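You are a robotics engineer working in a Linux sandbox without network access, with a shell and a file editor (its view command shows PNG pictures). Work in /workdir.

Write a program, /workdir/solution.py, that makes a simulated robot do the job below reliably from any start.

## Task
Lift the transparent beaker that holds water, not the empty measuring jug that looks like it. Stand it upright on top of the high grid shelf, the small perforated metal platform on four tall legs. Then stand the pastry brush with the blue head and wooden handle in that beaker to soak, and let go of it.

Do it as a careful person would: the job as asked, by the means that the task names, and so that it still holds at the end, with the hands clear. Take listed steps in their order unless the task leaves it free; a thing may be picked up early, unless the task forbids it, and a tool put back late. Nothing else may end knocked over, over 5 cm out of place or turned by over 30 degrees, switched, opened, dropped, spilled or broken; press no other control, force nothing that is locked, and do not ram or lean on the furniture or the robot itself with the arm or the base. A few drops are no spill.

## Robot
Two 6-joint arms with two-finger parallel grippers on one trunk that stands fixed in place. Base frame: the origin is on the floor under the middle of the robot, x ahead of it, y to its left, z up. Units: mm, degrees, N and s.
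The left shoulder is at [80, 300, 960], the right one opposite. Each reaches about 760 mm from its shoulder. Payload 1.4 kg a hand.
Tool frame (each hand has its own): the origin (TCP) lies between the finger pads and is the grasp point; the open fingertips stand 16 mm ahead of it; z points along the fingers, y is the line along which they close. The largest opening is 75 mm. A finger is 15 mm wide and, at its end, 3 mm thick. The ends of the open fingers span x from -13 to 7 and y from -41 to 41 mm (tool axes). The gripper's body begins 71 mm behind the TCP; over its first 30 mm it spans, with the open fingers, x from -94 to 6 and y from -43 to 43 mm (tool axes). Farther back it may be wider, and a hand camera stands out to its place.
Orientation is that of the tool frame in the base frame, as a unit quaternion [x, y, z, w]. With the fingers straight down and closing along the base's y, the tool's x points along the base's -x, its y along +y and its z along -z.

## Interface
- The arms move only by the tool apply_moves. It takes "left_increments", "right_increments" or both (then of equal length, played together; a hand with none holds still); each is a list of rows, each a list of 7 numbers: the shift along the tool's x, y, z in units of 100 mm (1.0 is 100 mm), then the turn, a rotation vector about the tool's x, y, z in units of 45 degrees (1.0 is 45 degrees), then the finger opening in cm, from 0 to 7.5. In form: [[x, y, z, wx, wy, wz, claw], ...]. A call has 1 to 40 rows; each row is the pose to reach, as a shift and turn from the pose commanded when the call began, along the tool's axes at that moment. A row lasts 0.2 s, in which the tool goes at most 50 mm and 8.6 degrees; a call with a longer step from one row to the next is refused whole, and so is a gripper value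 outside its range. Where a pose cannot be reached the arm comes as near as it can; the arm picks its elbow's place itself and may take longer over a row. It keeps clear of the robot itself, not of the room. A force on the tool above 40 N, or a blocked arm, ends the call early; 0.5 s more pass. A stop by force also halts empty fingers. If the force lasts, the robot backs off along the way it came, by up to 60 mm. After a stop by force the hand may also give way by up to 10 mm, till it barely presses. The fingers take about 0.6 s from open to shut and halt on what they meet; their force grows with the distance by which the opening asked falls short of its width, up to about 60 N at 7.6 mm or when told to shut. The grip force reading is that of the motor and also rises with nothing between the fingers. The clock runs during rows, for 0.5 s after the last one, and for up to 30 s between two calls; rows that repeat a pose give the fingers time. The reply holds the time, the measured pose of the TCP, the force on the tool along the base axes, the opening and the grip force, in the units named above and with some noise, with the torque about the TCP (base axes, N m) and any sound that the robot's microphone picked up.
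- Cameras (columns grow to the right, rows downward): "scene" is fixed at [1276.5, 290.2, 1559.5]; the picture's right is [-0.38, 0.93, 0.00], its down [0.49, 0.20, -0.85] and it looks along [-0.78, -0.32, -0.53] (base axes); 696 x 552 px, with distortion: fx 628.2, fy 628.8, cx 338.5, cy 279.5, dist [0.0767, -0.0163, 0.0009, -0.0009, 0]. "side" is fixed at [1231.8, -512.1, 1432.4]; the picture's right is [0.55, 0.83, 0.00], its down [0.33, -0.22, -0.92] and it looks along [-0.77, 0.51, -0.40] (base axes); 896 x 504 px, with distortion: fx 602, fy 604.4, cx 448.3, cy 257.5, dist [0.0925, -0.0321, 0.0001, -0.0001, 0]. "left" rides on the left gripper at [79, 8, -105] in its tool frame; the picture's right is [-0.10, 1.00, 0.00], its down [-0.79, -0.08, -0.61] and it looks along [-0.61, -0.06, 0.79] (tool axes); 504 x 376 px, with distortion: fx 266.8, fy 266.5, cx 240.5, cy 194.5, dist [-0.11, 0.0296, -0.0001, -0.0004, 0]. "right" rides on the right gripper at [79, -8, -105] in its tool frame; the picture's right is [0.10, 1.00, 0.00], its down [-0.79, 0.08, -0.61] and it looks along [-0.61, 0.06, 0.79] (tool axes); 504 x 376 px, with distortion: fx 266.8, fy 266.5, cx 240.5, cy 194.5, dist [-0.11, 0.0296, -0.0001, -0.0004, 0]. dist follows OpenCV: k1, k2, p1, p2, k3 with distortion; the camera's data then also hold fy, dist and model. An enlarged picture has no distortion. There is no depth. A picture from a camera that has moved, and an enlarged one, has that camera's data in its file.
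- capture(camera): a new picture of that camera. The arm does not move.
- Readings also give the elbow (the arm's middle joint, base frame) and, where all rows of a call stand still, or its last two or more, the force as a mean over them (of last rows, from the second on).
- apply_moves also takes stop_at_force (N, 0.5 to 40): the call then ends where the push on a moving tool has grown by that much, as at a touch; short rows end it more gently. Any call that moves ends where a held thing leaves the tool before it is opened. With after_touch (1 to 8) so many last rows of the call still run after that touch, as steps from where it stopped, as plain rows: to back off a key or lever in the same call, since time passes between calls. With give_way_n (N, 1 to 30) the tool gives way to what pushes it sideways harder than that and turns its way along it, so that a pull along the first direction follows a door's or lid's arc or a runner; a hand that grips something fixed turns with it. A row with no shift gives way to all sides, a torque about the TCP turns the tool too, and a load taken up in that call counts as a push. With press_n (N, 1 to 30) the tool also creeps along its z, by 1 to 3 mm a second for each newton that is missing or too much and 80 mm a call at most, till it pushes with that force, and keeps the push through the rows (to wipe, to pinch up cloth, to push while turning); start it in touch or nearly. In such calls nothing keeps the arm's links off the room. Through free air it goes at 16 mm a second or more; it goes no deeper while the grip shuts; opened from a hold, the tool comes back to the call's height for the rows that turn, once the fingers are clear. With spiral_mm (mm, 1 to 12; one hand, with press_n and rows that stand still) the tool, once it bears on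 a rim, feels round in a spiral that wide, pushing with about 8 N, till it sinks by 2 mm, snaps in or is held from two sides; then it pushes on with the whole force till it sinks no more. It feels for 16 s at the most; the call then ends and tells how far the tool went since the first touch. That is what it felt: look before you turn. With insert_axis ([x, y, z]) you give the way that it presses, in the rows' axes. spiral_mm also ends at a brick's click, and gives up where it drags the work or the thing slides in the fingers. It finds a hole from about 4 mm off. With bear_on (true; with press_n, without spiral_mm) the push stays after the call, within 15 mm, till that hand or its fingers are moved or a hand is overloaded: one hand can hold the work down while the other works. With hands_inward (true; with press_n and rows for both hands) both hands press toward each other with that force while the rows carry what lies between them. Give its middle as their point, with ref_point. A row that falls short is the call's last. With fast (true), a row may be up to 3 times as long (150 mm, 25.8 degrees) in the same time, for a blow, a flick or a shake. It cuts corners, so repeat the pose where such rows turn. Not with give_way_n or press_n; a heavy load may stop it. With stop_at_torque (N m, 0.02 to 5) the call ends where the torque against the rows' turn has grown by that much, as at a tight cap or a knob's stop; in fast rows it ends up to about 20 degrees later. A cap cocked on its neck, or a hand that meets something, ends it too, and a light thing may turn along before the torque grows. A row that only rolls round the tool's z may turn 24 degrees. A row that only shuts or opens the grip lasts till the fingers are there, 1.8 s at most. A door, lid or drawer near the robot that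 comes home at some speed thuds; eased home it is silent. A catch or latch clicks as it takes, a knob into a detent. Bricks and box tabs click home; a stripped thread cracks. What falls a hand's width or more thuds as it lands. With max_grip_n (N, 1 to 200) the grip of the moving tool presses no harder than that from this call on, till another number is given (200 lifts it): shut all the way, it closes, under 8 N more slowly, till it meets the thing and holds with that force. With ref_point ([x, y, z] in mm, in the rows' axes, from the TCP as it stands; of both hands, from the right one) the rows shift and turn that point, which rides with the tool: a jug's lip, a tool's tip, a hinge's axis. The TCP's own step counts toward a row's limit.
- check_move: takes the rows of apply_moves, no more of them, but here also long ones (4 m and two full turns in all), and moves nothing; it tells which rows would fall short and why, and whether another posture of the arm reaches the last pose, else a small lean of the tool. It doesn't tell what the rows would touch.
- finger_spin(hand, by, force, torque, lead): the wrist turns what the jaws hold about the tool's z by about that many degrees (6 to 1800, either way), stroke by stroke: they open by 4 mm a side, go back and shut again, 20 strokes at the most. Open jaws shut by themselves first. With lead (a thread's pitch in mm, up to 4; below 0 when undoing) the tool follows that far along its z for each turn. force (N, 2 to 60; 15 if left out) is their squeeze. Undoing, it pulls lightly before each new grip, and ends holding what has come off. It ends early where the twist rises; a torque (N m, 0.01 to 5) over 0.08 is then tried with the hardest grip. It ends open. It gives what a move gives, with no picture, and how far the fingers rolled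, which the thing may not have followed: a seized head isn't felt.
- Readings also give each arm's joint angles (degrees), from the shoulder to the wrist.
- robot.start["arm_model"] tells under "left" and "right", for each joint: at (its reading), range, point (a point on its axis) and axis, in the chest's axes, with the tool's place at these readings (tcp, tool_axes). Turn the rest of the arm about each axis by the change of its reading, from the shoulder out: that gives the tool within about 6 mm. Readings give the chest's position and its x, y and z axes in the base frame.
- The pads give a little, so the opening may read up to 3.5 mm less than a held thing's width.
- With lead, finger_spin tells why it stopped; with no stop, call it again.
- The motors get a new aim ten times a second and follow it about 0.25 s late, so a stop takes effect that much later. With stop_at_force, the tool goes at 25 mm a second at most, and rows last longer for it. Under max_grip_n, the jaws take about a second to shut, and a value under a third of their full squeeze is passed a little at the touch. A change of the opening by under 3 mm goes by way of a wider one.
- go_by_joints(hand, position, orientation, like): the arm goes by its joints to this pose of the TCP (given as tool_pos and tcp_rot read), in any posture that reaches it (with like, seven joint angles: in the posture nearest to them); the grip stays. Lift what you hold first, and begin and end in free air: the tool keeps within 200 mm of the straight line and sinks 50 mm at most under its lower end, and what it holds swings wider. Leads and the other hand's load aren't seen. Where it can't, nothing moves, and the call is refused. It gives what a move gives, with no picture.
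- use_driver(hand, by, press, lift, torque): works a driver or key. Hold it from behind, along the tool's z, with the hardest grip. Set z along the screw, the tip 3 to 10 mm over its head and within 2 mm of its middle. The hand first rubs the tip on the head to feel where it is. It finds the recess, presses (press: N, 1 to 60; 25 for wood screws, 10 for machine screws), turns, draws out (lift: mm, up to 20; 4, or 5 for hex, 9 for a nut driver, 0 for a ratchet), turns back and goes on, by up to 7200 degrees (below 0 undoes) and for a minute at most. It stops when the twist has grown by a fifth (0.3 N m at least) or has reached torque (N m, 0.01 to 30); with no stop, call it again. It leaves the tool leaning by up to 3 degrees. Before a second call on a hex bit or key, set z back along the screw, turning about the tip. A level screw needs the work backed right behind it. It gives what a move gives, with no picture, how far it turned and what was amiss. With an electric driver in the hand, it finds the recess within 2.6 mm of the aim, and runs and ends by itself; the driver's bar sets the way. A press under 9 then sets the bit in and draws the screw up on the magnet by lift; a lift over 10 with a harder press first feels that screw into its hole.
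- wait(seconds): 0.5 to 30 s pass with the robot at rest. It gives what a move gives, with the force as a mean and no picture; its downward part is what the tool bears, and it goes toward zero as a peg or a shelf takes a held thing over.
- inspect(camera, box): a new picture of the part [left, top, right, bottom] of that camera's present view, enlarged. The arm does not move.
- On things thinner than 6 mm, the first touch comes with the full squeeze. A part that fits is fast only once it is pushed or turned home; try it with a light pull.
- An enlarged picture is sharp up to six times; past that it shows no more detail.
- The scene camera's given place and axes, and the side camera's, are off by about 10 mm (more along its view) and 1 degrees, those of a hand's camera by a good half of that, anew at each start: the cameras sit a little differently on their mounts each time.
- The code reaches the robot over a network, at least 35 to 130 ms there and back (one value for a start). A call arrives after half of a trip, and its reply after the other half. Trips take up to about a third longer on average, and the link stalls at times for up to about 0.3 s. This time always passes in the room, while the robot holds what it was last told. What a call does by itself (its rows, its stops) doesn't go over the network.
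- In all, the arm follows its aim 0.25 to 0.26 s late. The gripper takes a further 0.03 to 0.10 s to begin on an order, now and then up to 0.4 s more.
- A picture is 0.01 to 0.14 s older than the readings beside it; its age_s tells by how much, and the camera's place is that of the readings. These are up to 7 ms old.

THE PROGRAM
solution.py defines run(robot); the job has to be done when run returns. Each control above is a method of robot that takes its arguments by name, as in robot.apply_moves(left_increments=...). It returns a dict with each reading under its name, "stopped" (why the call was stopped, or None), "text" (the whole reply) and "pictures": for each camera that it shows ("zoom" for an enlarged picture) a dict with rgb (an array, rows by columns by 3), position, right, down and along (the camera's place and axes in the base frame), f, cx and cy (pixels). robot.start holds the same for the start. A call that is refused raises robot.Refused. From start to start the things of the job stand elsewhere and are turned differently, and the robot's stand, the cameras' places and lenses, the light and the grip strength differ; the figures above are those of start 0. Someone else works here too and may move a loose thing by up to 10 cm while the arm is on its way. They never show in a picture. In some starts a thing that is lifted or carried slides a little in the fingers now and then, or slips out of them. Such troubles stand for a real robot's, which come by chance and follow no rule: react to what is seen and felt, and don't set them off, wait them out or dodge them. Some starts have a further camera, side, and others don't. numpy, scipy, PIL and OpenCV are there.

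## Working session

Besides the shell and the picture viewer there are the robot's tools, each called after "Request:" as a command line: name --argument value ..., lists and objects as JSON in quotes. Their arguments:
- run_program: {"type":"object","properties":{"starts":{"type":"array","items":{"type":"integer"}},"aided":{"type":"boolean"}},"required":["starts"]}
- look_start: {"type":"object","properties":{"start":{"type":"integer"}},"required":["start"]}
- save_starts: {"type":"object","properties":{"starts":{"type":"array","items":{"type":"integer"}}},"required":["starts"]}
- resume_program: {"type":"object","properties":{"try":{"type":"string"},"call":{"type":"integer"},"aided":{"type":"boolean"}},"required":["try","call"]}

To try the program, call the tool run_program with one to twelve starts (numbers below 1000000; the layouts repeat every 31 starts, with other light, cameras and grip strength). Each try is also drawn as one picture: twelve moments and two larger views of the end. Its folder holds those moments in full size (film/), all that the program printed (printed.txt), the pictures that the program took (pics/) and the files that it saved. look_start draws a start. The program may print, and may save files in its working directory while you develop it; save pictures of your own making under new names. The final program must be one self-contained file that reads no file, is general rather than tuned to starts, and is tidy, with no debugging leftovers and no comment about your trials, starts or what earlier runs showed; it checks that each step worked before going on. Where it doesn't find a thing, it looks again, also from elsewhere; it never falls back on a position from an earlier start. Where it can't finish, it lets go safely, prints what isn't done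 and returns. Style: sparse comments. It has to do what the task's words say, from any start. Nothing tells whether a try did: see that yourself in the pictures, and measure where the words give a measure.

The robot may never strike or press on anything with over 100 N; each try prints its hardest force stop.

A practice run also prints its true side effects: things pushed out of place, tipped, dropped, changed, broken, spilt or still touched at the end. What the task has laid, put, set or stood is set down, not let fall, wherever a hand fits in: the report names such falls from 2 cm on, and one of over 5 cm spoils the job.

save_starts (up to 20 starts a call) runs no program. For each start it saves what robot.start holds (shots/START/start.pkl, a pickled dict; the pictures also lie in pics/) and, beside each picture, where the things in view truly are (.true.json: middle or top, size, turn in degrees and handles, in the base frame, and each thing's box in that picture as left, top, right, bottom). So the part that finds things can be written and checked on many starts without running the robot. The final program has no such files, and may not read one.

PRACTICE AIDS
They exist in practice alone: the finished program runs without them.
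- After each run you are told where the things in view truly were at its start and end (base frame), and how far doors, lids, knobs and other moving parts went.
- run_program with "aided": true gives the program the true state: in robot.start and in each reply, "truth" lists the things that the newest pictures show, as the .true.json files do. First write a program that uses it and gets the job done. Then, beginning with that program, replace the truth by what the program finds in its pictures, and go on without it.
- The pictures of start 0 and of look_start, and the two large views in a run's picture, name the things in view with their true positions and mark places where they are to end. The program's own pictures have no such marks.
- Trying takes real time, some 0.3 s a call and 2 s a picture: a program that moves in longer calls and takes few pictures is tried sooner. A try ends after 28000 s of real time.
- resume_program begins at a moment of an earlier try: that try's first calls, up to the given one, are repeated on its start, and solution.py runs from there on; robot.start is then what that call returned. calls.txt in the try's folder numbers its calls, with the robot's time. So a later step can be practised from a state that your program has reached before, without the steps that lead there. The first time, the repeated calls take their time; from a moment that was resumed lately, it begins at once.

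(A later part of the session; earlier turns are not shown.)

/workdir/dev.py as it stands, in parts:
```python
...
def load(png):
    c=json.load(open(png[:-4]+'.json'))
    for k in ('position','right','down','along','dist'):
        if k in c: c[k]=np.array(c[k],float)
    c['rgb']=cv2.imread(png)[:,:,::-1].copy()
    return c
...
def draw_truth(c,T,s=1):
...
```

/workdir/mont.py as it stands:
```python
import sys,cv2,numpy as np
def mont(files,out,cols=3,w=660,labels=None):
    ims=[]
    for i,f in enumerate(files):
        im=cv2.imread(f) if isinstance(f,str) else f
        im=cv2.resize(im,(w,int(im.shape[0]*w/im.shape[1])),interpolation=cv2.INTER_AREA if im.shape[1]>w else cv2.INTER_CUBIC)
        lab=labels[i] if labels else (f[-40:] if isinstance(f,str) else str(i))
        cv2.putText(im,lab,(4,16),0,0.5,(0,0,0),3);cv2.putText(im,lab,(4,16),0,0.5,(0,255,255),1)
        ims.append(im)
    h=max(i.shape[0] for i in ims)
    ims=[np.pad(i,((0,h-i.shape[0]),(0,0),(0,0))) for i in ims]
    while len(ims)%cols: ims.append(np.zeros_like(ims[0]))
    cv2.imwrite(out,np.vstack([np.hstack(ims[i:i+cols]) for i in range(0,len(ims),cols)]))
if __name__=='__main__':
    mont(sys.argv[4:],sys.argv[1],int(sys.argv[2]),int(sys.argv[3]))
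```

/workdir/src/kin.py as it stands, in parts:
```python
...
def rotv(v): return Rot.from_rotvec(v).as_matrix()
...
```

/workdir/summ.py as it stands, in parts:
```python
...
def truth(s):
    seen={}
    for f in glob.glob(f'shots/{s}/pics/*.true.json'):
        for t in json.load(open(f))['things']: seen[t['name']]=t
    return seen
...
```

View /workdir/tmp/a.png

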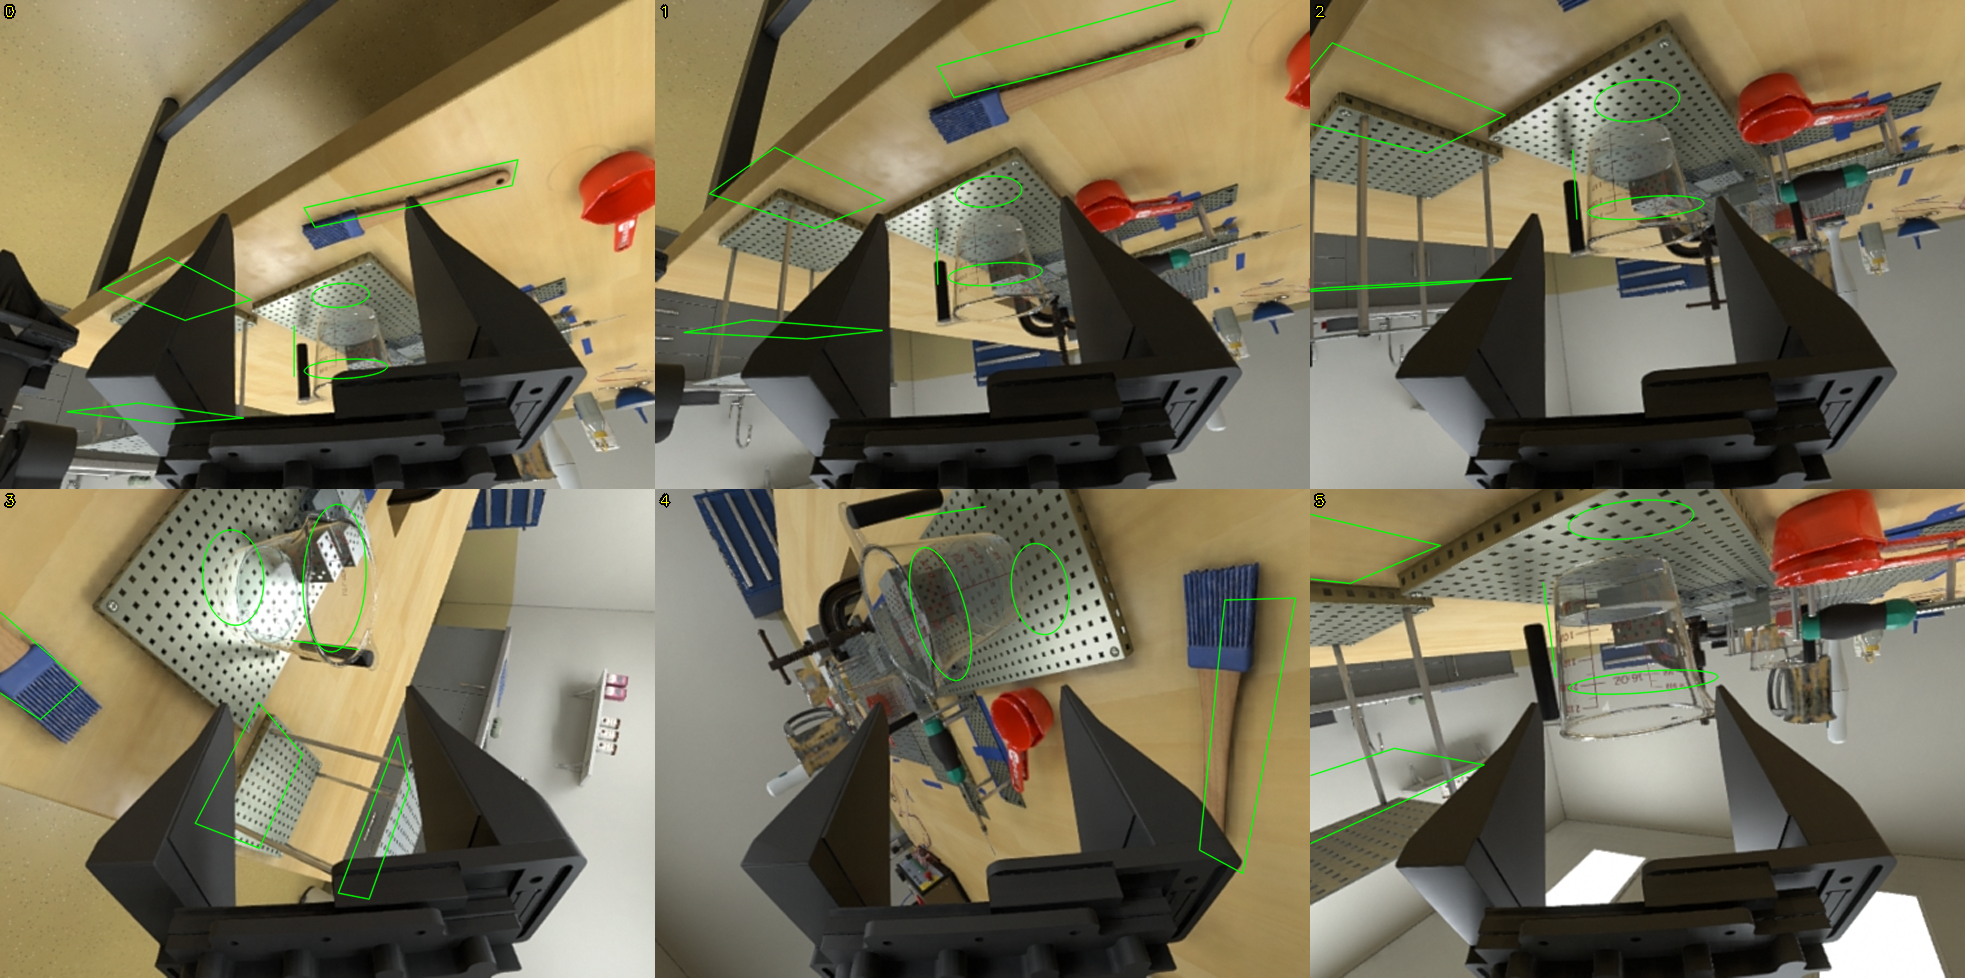

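```bash
cd /workdir; cat > tmp/lat.py <<'E'
import sys; sys.path.insert(0,'.')
from dev import *
from kin import *
from scipy.spatial import cKDTree
from scipy.optimize import least_squares
def norm_pts(c,uv):
    K=np.array([[c['f'],0,c['cx']],[0,c.get('fy',c['f']),c['cy']],[0,0,1]])
    return cv2.undistortPoints(np.asarray(uv,float).reshape(-1,1,2),K,c.get('dist')).reshape(-1,2)
def axes(c): return np.column_stack([c['right'],c['down'],c['along']])
def holes(c):
    g=cv2.cvtColor(c['rgb'],cv2.COLOR_RGB2GRAY).astype(np.float32)
    g=cv2.resize(g,None,fx=2,fy=2,interpolation=cv2.INTER_CUBIC)
    bg=cv2.morphologyEx(cv2.GaussianBlur(g,(0,0),1),cv2.MORPH_CLOSE,np.ones((17,17)))
    d=1-cv2.GaussianBlur(g,(0,0),1)/np.maximum(bg,20)
    n,l,st,cen=cv2.connectedComponentsWithStats((d>0.3).astype(np.uint8))
    ok=(st[:,4]>=6)&(st[:,4]<600)&(st[:,4]>0.35*st[:,2]*st[:,3])
    return (cen[ok]+.5)/2-.5
def lattice(c,z=873.):
    uv=holes(c); n=norm_pts(c,uv); R=axes(c); d=np.c_[n,np.ones(len(n))]@R.T
    t=(z-c['position'][2])/d[:,2]; ok=(t>0)&(t<600); n=n[ok];uv=uv[ok]
    P=(c['position']+d[ok]*t[ok,None])[:,:2]
    tree=cKDTree(P); best=[]
    used=set()
    for i in range(len(P)):
        if i in used: continue
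        dd,jj=tree.query(P[i],9); V=P[jj[1:]]-P[i]
        a=V[np.argmin(np.linalg.norm(V-[12.7,0],axis=1))];b=V[np.argmin(np.linalg.norm(V-[0,12.7],axis=1))]
        if np.linalg.norm(a-[12.7,0])>7 or np.linalg.norm(b-[0,12.7])>7: continue
        G=np.array([(p,q) for p in(-1,0,1) for q in (-1,0,1)]); dd,jj=tree.query(P[i]+G@np.array([a,b]))
        if dd.max()>2.5: continue
        I,J=G,jj
        for rad in (2,3,5,8,12,20,30):
            H,_=cv2.findHomography(n[J],I.astype(float))
            if H is None: break
            q=cv2.perspectiveTransform(n[None],H)[0]; r=np.round(q)
            m=(np.linalg.norm(q-r,axis=1)<0.13)&(np.abs(r).max(1)<=rad)
            if m.sum()<6: break
            I,J=r[m],np.where(m)[0]
        used|=set(J)
        if len(best)==0 or len(J)>len(best[1]): best=(I,J)
    if not len(best): return None
    I,J=best; X=np.c_[I*12.7,np.full(len(I),z)]; X[:,:2]+=(P[J]-X[:,:2]).mean(0)
    def res(v):
        q=(X-c['position']-v[3:])@(rotv(v[:3])@R); return ((q[:,:2]/q[:,2:]-n[J])*c['f']).ravel()
    s=least_squares(res,np.zeros(6),loss='soft_l1',f_scale=.5,x_scale=[.01]*3+[3]*3)
    return s.x,len(J),np.sqrt(np.mean(s.fun**2)),uv[J]
if __name__=='__main__':
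  from summ import truth
  T=truth(2); ims=[]
  for f in sorted(glob.glob('runs/004_start2/pics/0*left.png'))[1:]:
    c=load(f); r=lattice(c)
    if r is None: print(f,None); continue
    v,N,e,uv=r; w=np.degrees(v[:3]); a=np.radians(-27.4); E=np.array([[np.cos(a),np.sin(a),0],[-np.sin(a),np.cos(a),0],[0,0,1]])
    print(f,N,'rms %.2f'%e,'rot(rad,tan,up)',(E@w).round(1),'dz %.1f'%v[5])
    c2=dict(c); dR=rotv(v[:3])
    for k in('right','down','along'): c2[k]=dR@c[k]
    c2['position']=c['position']+[0,0,v[5]]
    im=draw_truth(c2,T,1.3)
    for p in uv: cv2.circle(im,tuple(np.round((p+.5)*1.3-.5).astype(int)),1,(0,0,255),-1)
    ims.append(im)
  mont(ims[:6],'tmp/a.png',3,655)
E
python3 tmp/lat.py
```

```text
runs/004_start2/pics/003_left.png 27 rms 0.80 rot(rad,tan,up) [4.5 3.7 0.3] dz 0.8
runs/004_start2/pics/005_left.png 138 rms 0.19 rot(rad,tan,up) [ 3.5  5.6 -2.3] dz 0.1
runs/004_start2/pics/007_left.png 232 rms 0.18 rot(rad,tan,up) [ 4.1  4.8 -1.4] dz -1.1
runs/004_start2/pics/010_left.png 216 rms 0.20 rot(rad,tan,up) [ 3.9  2.6 -1.4] dz 8.2
runs/004_start2/pics/012_left.png 139 rms 0.22 rot(rad,tan,up) [ 3.7  6.1 -0.6] dz -13.9
runs/004_start2/pics/014_left.png None
runs/004_start2/pics/022_left.png None
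```

View /workdir/tmp/a.png

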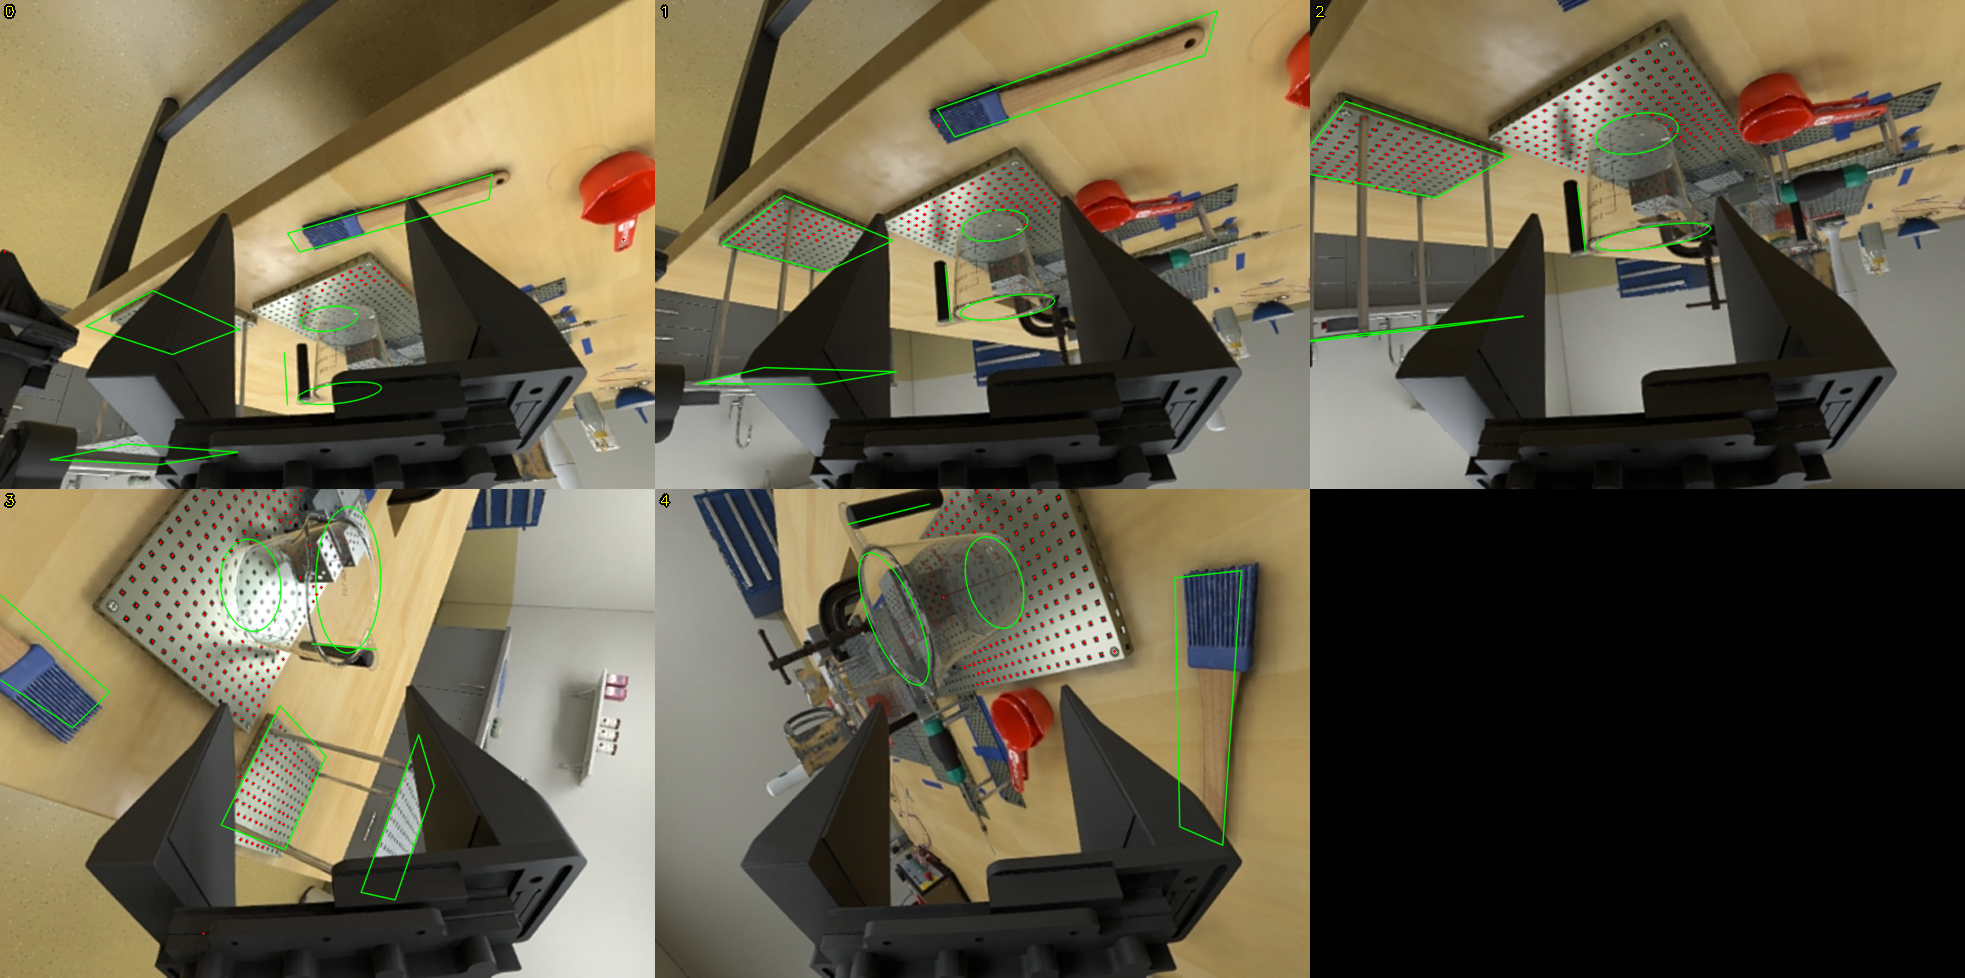

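```bash
cd /workdir; cat > src/kin.py <<'E'
import numpy as np, cv2
from scipy.spatial.transform import Rotation as Rot
UP = np.array([0., 0., 1.])
def unit(v):
    v = np.asarray(v, float); return v / np.linalg.norm(v, axis=-1, keepdims=True)
def rotv(v): return Rot.from_rotvec(v).as_matrix()
def logm(R): return Rot.from_matrix(R).as_rotvec()
def heading(deg):
    a = np.radians(deg); return np.stack([np.cos(a), np.sin(a), 0*a], -1)
def bearing(v): return np.degrees(np.arctan2(v[..., 1], v[..., 0]))
def wrap(deg): return (deg + 180.) % 360. - 180.
def tool_rot(yaw, pitch, roll=0.):
    """Fingers point to heading yaw, pitch degrees below level; roll 0 has the camera underneath."""
    yaw, pitch, roll = np.broadcast_arrays(*[np.asarray(v, float) for v in (yaw, pitch, roll)])
    p, r = np.radians(pitch)[..., None], np.radians(roll)[..., None]
    z, y = heading(yaw) * np.cos(p) - UP * np.sin(p), heading(yaw + 90)
    x = np.cross(y, z) * np.cos(r) + y * np.sin(r)
    return np.stack([x, np.cross(z, x), z], -1)
BASE = {'left': np.array([60., 300., 960.]), 'right': np.array([60., -300., 960.])}
L1, L2, BEND, L3, TCPO = 264., 252.2, 13.77, 74., np.array([44., 0., 166.7])
def dot(a, b): return (a * b).sum(-1)
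def ik(hand, p, R):
    w = p - R @ TCPO - BASE[hand]
    a = bearing(w)
    e, n, z = heading(a), heading(a + 90), R[..., 2]
    s = (np.arctan2(dot(z, e), z[..., 2]) + np.pi / 2) % (2 * np.pi) - np.pi / 2
    x0 = np.cross(n, e * np.sin(s)[..., None] + UP * np.cos(s)[..., None])
    q5 = np.arcsin(np.clip(dot(z, n), -1, 1))
    q6 = np.arctan2(dot(np.cross(x0, R[..., 0]), z), dot(x0, R[..., 0]))
    r, h = dot(w, e) - 20 - L3 * np.sin(s), w[..., 2] - L3 * np.cos(s)
    span = np.hypot(r, h)
    el = np.arccos(np.clip((span ** 2 - L1 ** 2 - L2 ** 2) / (2 * L1 * L2), -1, 1))
    q2 = np.arctan2(r, h) - np.arctan2(L2 * np.sin(el), L1 + L2 * np.cos(el))
    q3 = el + np.radians(BEND)
    return np.degrees(np.stack([np.radians(a), q2, q3, s - q2 - q3, q5, q6], -1)), span
def chain(hand, q):
    q = np.asarray(q, float)
    e, n, t = heading(q[..., 0]), heading(q[..., 0] + 90), np.radians(q)[..., None]
    def way(a): return e * np.sin(a) + UP * np.cos(a)
    sh = BASE[hand] + 20 * e
    el = sh + L1 * way(t[..., 1, :])
    j4 = el + L2 * way(t[..., 1, :] + t[..., 2, :] - np.radians(BEND))
    d = way(t[..., 1, :] + t[..., 2, :] + t[..., 3, :])
    z, x0 = d * np.cos(t[..., 4, :]) + n * np.sin(t[..., 4, :]), np.cross(n, d)
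    x = x0 * np.cos(t[..., 5, :]) + np.cross(z, x0) * np.sin(t[..., 5, :])
    R = np.stack([x, np.cross(z, x), z], -1)
    w = j4 + L3 * d
    return dict(shoulder=sh, elbow=el, j4=j4, wrist=w, n=n, x0=x0, R=R, p=w + R @ TCPO)
def fk(hand, q):
    c = chain(hand, q); return c['p'], c['R']
def feasible(q, span, m=0.):
    return (span < 513 - m) & (np.abs(q[..., 3]) < 86 - m) & (np.abs(q[..., 4]) < 84 - m) & (np.abs(q[..., 5]) < 114 - m) & (q[..., 2] < 165) & (q[..., 1] < 112)
E
cat > src/mv0.py <<'E'
import pickle
class Arm:
    def __init__(s, robot, hand):
        s.robot, s.hand, s.claw = robot, hand, 7.5
        s.take(robot.start); s.cp, s.cR = s.p.copy(), s.R.copy()
    def take(s, r):
        s.r = r; s.p = np.array(r[s.hand+'_tool_pos']); s.R = Rot.from_quat(r[s.hand+'_tcp_rot']).as_matrix()
        s.open = r[s.hand+'_opening']; s.force = np.array(r[s.hand+'_force'])
    def play(s, P, Rs, claws=None, **kw):
        for i in range(0, len(P), 40):
            rows = [[*(s.cR.T@(p-s.cp)/100), *(logm(s.cR.T@R)/(np.pi/4)), s.claw if claws is None else claws[i+k]] for k, (p, R) in enumerate(zip(P[i:i+40], Rs[i:i+40]))]
            r = s.robot.apply_moves(**{s.hand+'_increments': [[float(v) for v in row] for row in rows]}, **kw)
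            s.take(r); s.cp, s.cR = np.array(P[i:i+40][-1]), np.array(Rs[i:i+40][-1])
            if r['stopped']:
                print('STOP', r['stopped']); s.cp, s.cR = s.p.copy(), s.R.copy(); return False
        return True
    def joints(s, q, step=35, turn=7):
        q0 = ik(s.hand, s.cp, s.cR)[0]
        P, R = fk(s.hand, np.linspace(q0, q, 30))
        n = int(max(np.linalg.norm(np.diff(P, axis=0), axis=1).max()*29/step, np.degrees(np.linalg.norm(logm(R[:-1].transpose(0,2,1)@R[1:]), axis=1).max())*29/turn))+1
        return s.play(*fk(s.hand, np.linspace(q0, q, n+1)[1:]))
    def line(s, p, R=None, step=25, turn=5, **kw):
        R = s.cR if R is None else R; w = logm(s.cR.T@R); p = np.array(p, float)
        n = int(max(np.linalg.norm(p-s.cp)/step, np.degrees(np.linalg.norm(w))/turn))+1
        t = np.linspace(0, 1, n+1)[1:, None]
        return s.play(s.cp+t*(p-s.cp), s.cR@rotv(t*w), **kw)
    def grip(s, mm, **kw):
        s.claw = mm/10; return s.play([s.cp]*2, [s.cR]*2, **kw)
def truth_of(r): return {t['name']: t for t in r['truth']}
E
cat src/kin.py src/mv0.py > solution.py; cat >> solution.py <<'E'
def run(robot):
    T=truth_of(robot.start); sh=np.array(T['high grid shelf']['top']); log=[]
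    rng=np.random.default_rng(int(sh[0]+sh[1]))
    for hand in ('left','right'):
        a=Arm(robot,hand)
        a.line(a.cp+[-40,0,60])
        home=np.array([0,-5,80,70,0,0.])
        a.joints(home); a.grip(0)
        k=0
        while k<22:
            q=np.array([rng.uniform(-50,50),rng.uniform(-10,70),rng.uniform(25,110),rng.uniform(-30,80),rng.uniform(-60,60),rng.uniform(-105,105)])
            p,R=fk(hand,q)
            cam=p+R@[79,0,-105]; al=R@[-.61,0,.79]
            tgt=sh+([110,200,-168] if hand=='left' or k%2 else [0,0,0])
            d=tgt-cam
            if not(150<np.linalg.norm(d)<380) or unit(d)@R@unit([-.45,0,.89])<.93 or unit(d)[2]>-.5: continue
            ok=True
            for qq in np.linspace(ik(hand,a.cp,a.cR)[0],q,12):
                c=chain(hand,qq); pts=np.array([c['p'],c['p']+c['R']@[90,0,-115],c['wrist'],c['p']+c['R']@[-44,0,-70]])
                for u,rad in zip(pts,(25,25,45,65)):
                    dd=np.maximum(np.abs(u[:2]-sh[:2])-76,0)
                    if np.hypot(np.linalg.norm(dd),max(u[2]-1041,0))<rad+35 or u[2]-rad<(1010 if u[0]>550 else 920): ok=False
                if (hand=='right' and c['p'][1]>120) or (hand=='left' and c['p'][1]<-150): ok=False
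            if not ok: continue
            a.joints(q); r=robot.capture(camera=hand); k+=1
            pic=r['pictures'][hand]
            log.append(dict(hand=hand,qc=q,pic=pic,p=a.p,R=a.R,j=a.r[hand+'_joint angles'],force=a.force,tgt=tgt))
        a.line(a.cp+[-60,0,30]); a.joints(home)
    pickle.dump(dict(log=log,T=T,start=robot.start),open('calib.pkl','wb'))
E
```

```text
(no output)
```

Request:
run_program --starts '[2,5,12,17]' --aided true

```text
start 2: the program ran to its end; ended at 218 s after 98 calls; force stops 0; side effects: none; picture: runs/005_start2/film.png
truly, at the start (base frame, mm): transparent beaker middle [775.0, -71.0, 928.0], turned 91.0 degrees; high grid shelf top [631.0, -252.0, 1041.0], turned 0.0 degrees; pastry brush middle [620.0, 103.0, 866.0], turned -104.0 degrees; beaker top [775.0, -58.0, 877.0], turned 91.0 degrees; measuring cup middle [757.0, 296.0, 877.0], turned 0.0 degrees; wax paper box lid middle [772.0, 520.0, 919.0], turned to 18.6 degrees (shut 0.0, open 130.0); wax paper box middle [769.0, 532.0, 886.0], turned 18.0 degrees; wax paper roll middle [768.0, 534.0, 883.0], turned 18.0 degrees
truly, at the end (base frame, mm): transparent beaker middle [775.0, -71.0, 928.0], turned 91.0 degrees; high grid shelf top [631.0, -252.0, 1041.0], turned 0.0 degrees; pastry brush middle [620.0, 103.0, 866.0], turned -104.0 degrees; beaker top [775.0, -58.0, 877.0], turned 91.0 degrees; measuring cup middle [757.0, 296.0, 877.0], turned 0.0 degrees
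truly, parts that move: wax paper box lid turns from 0 (shut) to 130 (open) degrees: 18.6 at the start, 18.6 to 18.6 on the way, 18.6 at the end

start 5: the program ran to its end; ended at 158 s after 98 calls; force stops 0; side effects: none; picture: runs/005_start5/film.png
truly, at the start (base frame, mm): transparent beaker middle [696.0, -80.0, 928.0], turned 47.0 degrees; high grid shelf top [581.0, -252.0, 1041.0], turned 0.0 degrees; pastry brush middle [547.0, 101.0, 866.0], turned 83.0 degrees; beaker top [705.0, -70.0, 877.0], turned 47.0 degrees; measuring cup middle [707.0, 296.0, 877.0], turned 0.0 degrees; wax paper box lid middle [722.0, 520.0, 919.0], turned to 18.6 degrees (shut 0.0, open 130.0); wax paper box middle [719.0, 532.0, 886.0], turned 18.0 degrees; wax paper roll middle [718.0, 534.0, 883.0], turned 18.0 degrees; measuring cup middle [771.0, 108.0, 875.0], turned 63.0 degrees; measuring cup middle [778.0, 113.0, 882.0], turned 63.0 degrees
truly, at the end (base frame, mm): transparent beaker middle [696.0, -80.0, 928.0], turned 47.0 degrees; high grid shelf top [581.0, -252.0, 1041.0], turned 0.0 degrees; pastry brush middle [547.0, 101.0, 866.0], turned 83.0 degrees; beaker top [705.0, -70.0, 877.0], turned 47.0 degrees; measuring cup middle [707.0, 296.0, 877.0], turned 0.0 degrees
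truly, parts that move: wax paper box lid turns from 0 (shut) to 130 (open) degrees: 18.6 at the start, 18.6 to 18.6 on the way, 18.6 at the end

start 12: the program ran to its end; ended at 190 s after 98 calls; force stops 0; side effects: none; picture: runs/005_start12/film.png
truly, at the start (base frame, mm): transparent beaker middle [687.0, 45.0, 928.0], turned 0.0 degrees; high grid shelf top [581.0, -152.0, 1041.0], turned 0.0 degrees; pastry brush middle [617.0, 230.0, 866.0], turned 75.0 degrees; beaker top [700.0, 45.0, 877.0], turned 0.0 degrees; measuring cup middle [707.0, 396.0, 877.0], turned 0.0 degrees; measuring cup middle [771.0, 208.0, 875.0], turned 63.0 degrees; measuring cup middle [778.0, 213.0, 882.0], turned 63.0 degrees
truly, at the end (base frame, mm): transparent beaker middle [687.0, 45.0, 928.0], turned 0.0 degrees; high grid shelf top [581.0, -152.0, 1041.0], turned 0.0 degrees; pastry brush middle [617.0, 230.0, 866.0], turned 75.0 degrees; beaker top [700.0, 45.0, 877.0], turned 0.0 degrees; measuring cup middle [707.0, 396.0, 877.0], turned 0.0 degrees

start 17: the program ran to its end; ended at 166 s after 98 calls; force stops 0; side effects: none; picture: runs/005_start17/film.png
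truly, at the start (base frame, mm): transparent beaker middle [687.0, -5.0, 928.0], turned 0.0 degrees; high grid shelf top [581.0, -202.0, 1041.0], turned 0.0 degrees; pastry brush middle [523.0, 141.0, 866.0], turned 94.0 degrees; beaker top [700.0, -5.0, 877.0], turned 0.0 degrees; measuring cup middle [707.0, 346.0, 877.0], turned 0.0 degrees; measuring cup middle [771.0, 158.0, 875.0], turned 63.0 degrees; measuring cup middle [778.0, 163.0, 882.0], turned 63.0 degrees; wax paper box lid middle [722.0, 570.0, 919.0], turned to 18.6 degrees (shut 0.0, open 130.0); wax paper box middle [719.0, 582.0, 886.0], turned 18.0 degrees; wax paper roll middle [718.0, 584.0, 883.0], turned 18.0 degrees
truly, at the end (base frame, mm): transparent beaker middle [687.0, -5.0, 928.0], turned 0.0 degrees; high grid shelf top [581.0, -202.0, 1041.0], turned 0.0 degrees; pastry brush middle [523.0, 141.0, 866.0], turned 94.0 degrees; beaker top [700.0, -5.0, 877.0], turned 0.0 degrees; measuring cup middle [707.0, 346.0, 877.0], turned 0.0 degrees
truly, parts that move: wax paper box lid turns from 0 (shut) to 130 (open) degrees: 18.6 at the start, 18.6 to 18.6 on the way, 18.6 at the end
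```

```bash
cd /workdir; ls runs/005_start5; python3 mont.py tmp/a.png 6 330 $(ls runs/005_start5/pics/0*[a-z].png | grep -v 000_ | sed -n '1,12p;23,40p')
```

```text
calib.pkl
calls.txt
film
film.png
pics
printed.txt
solution.py
```

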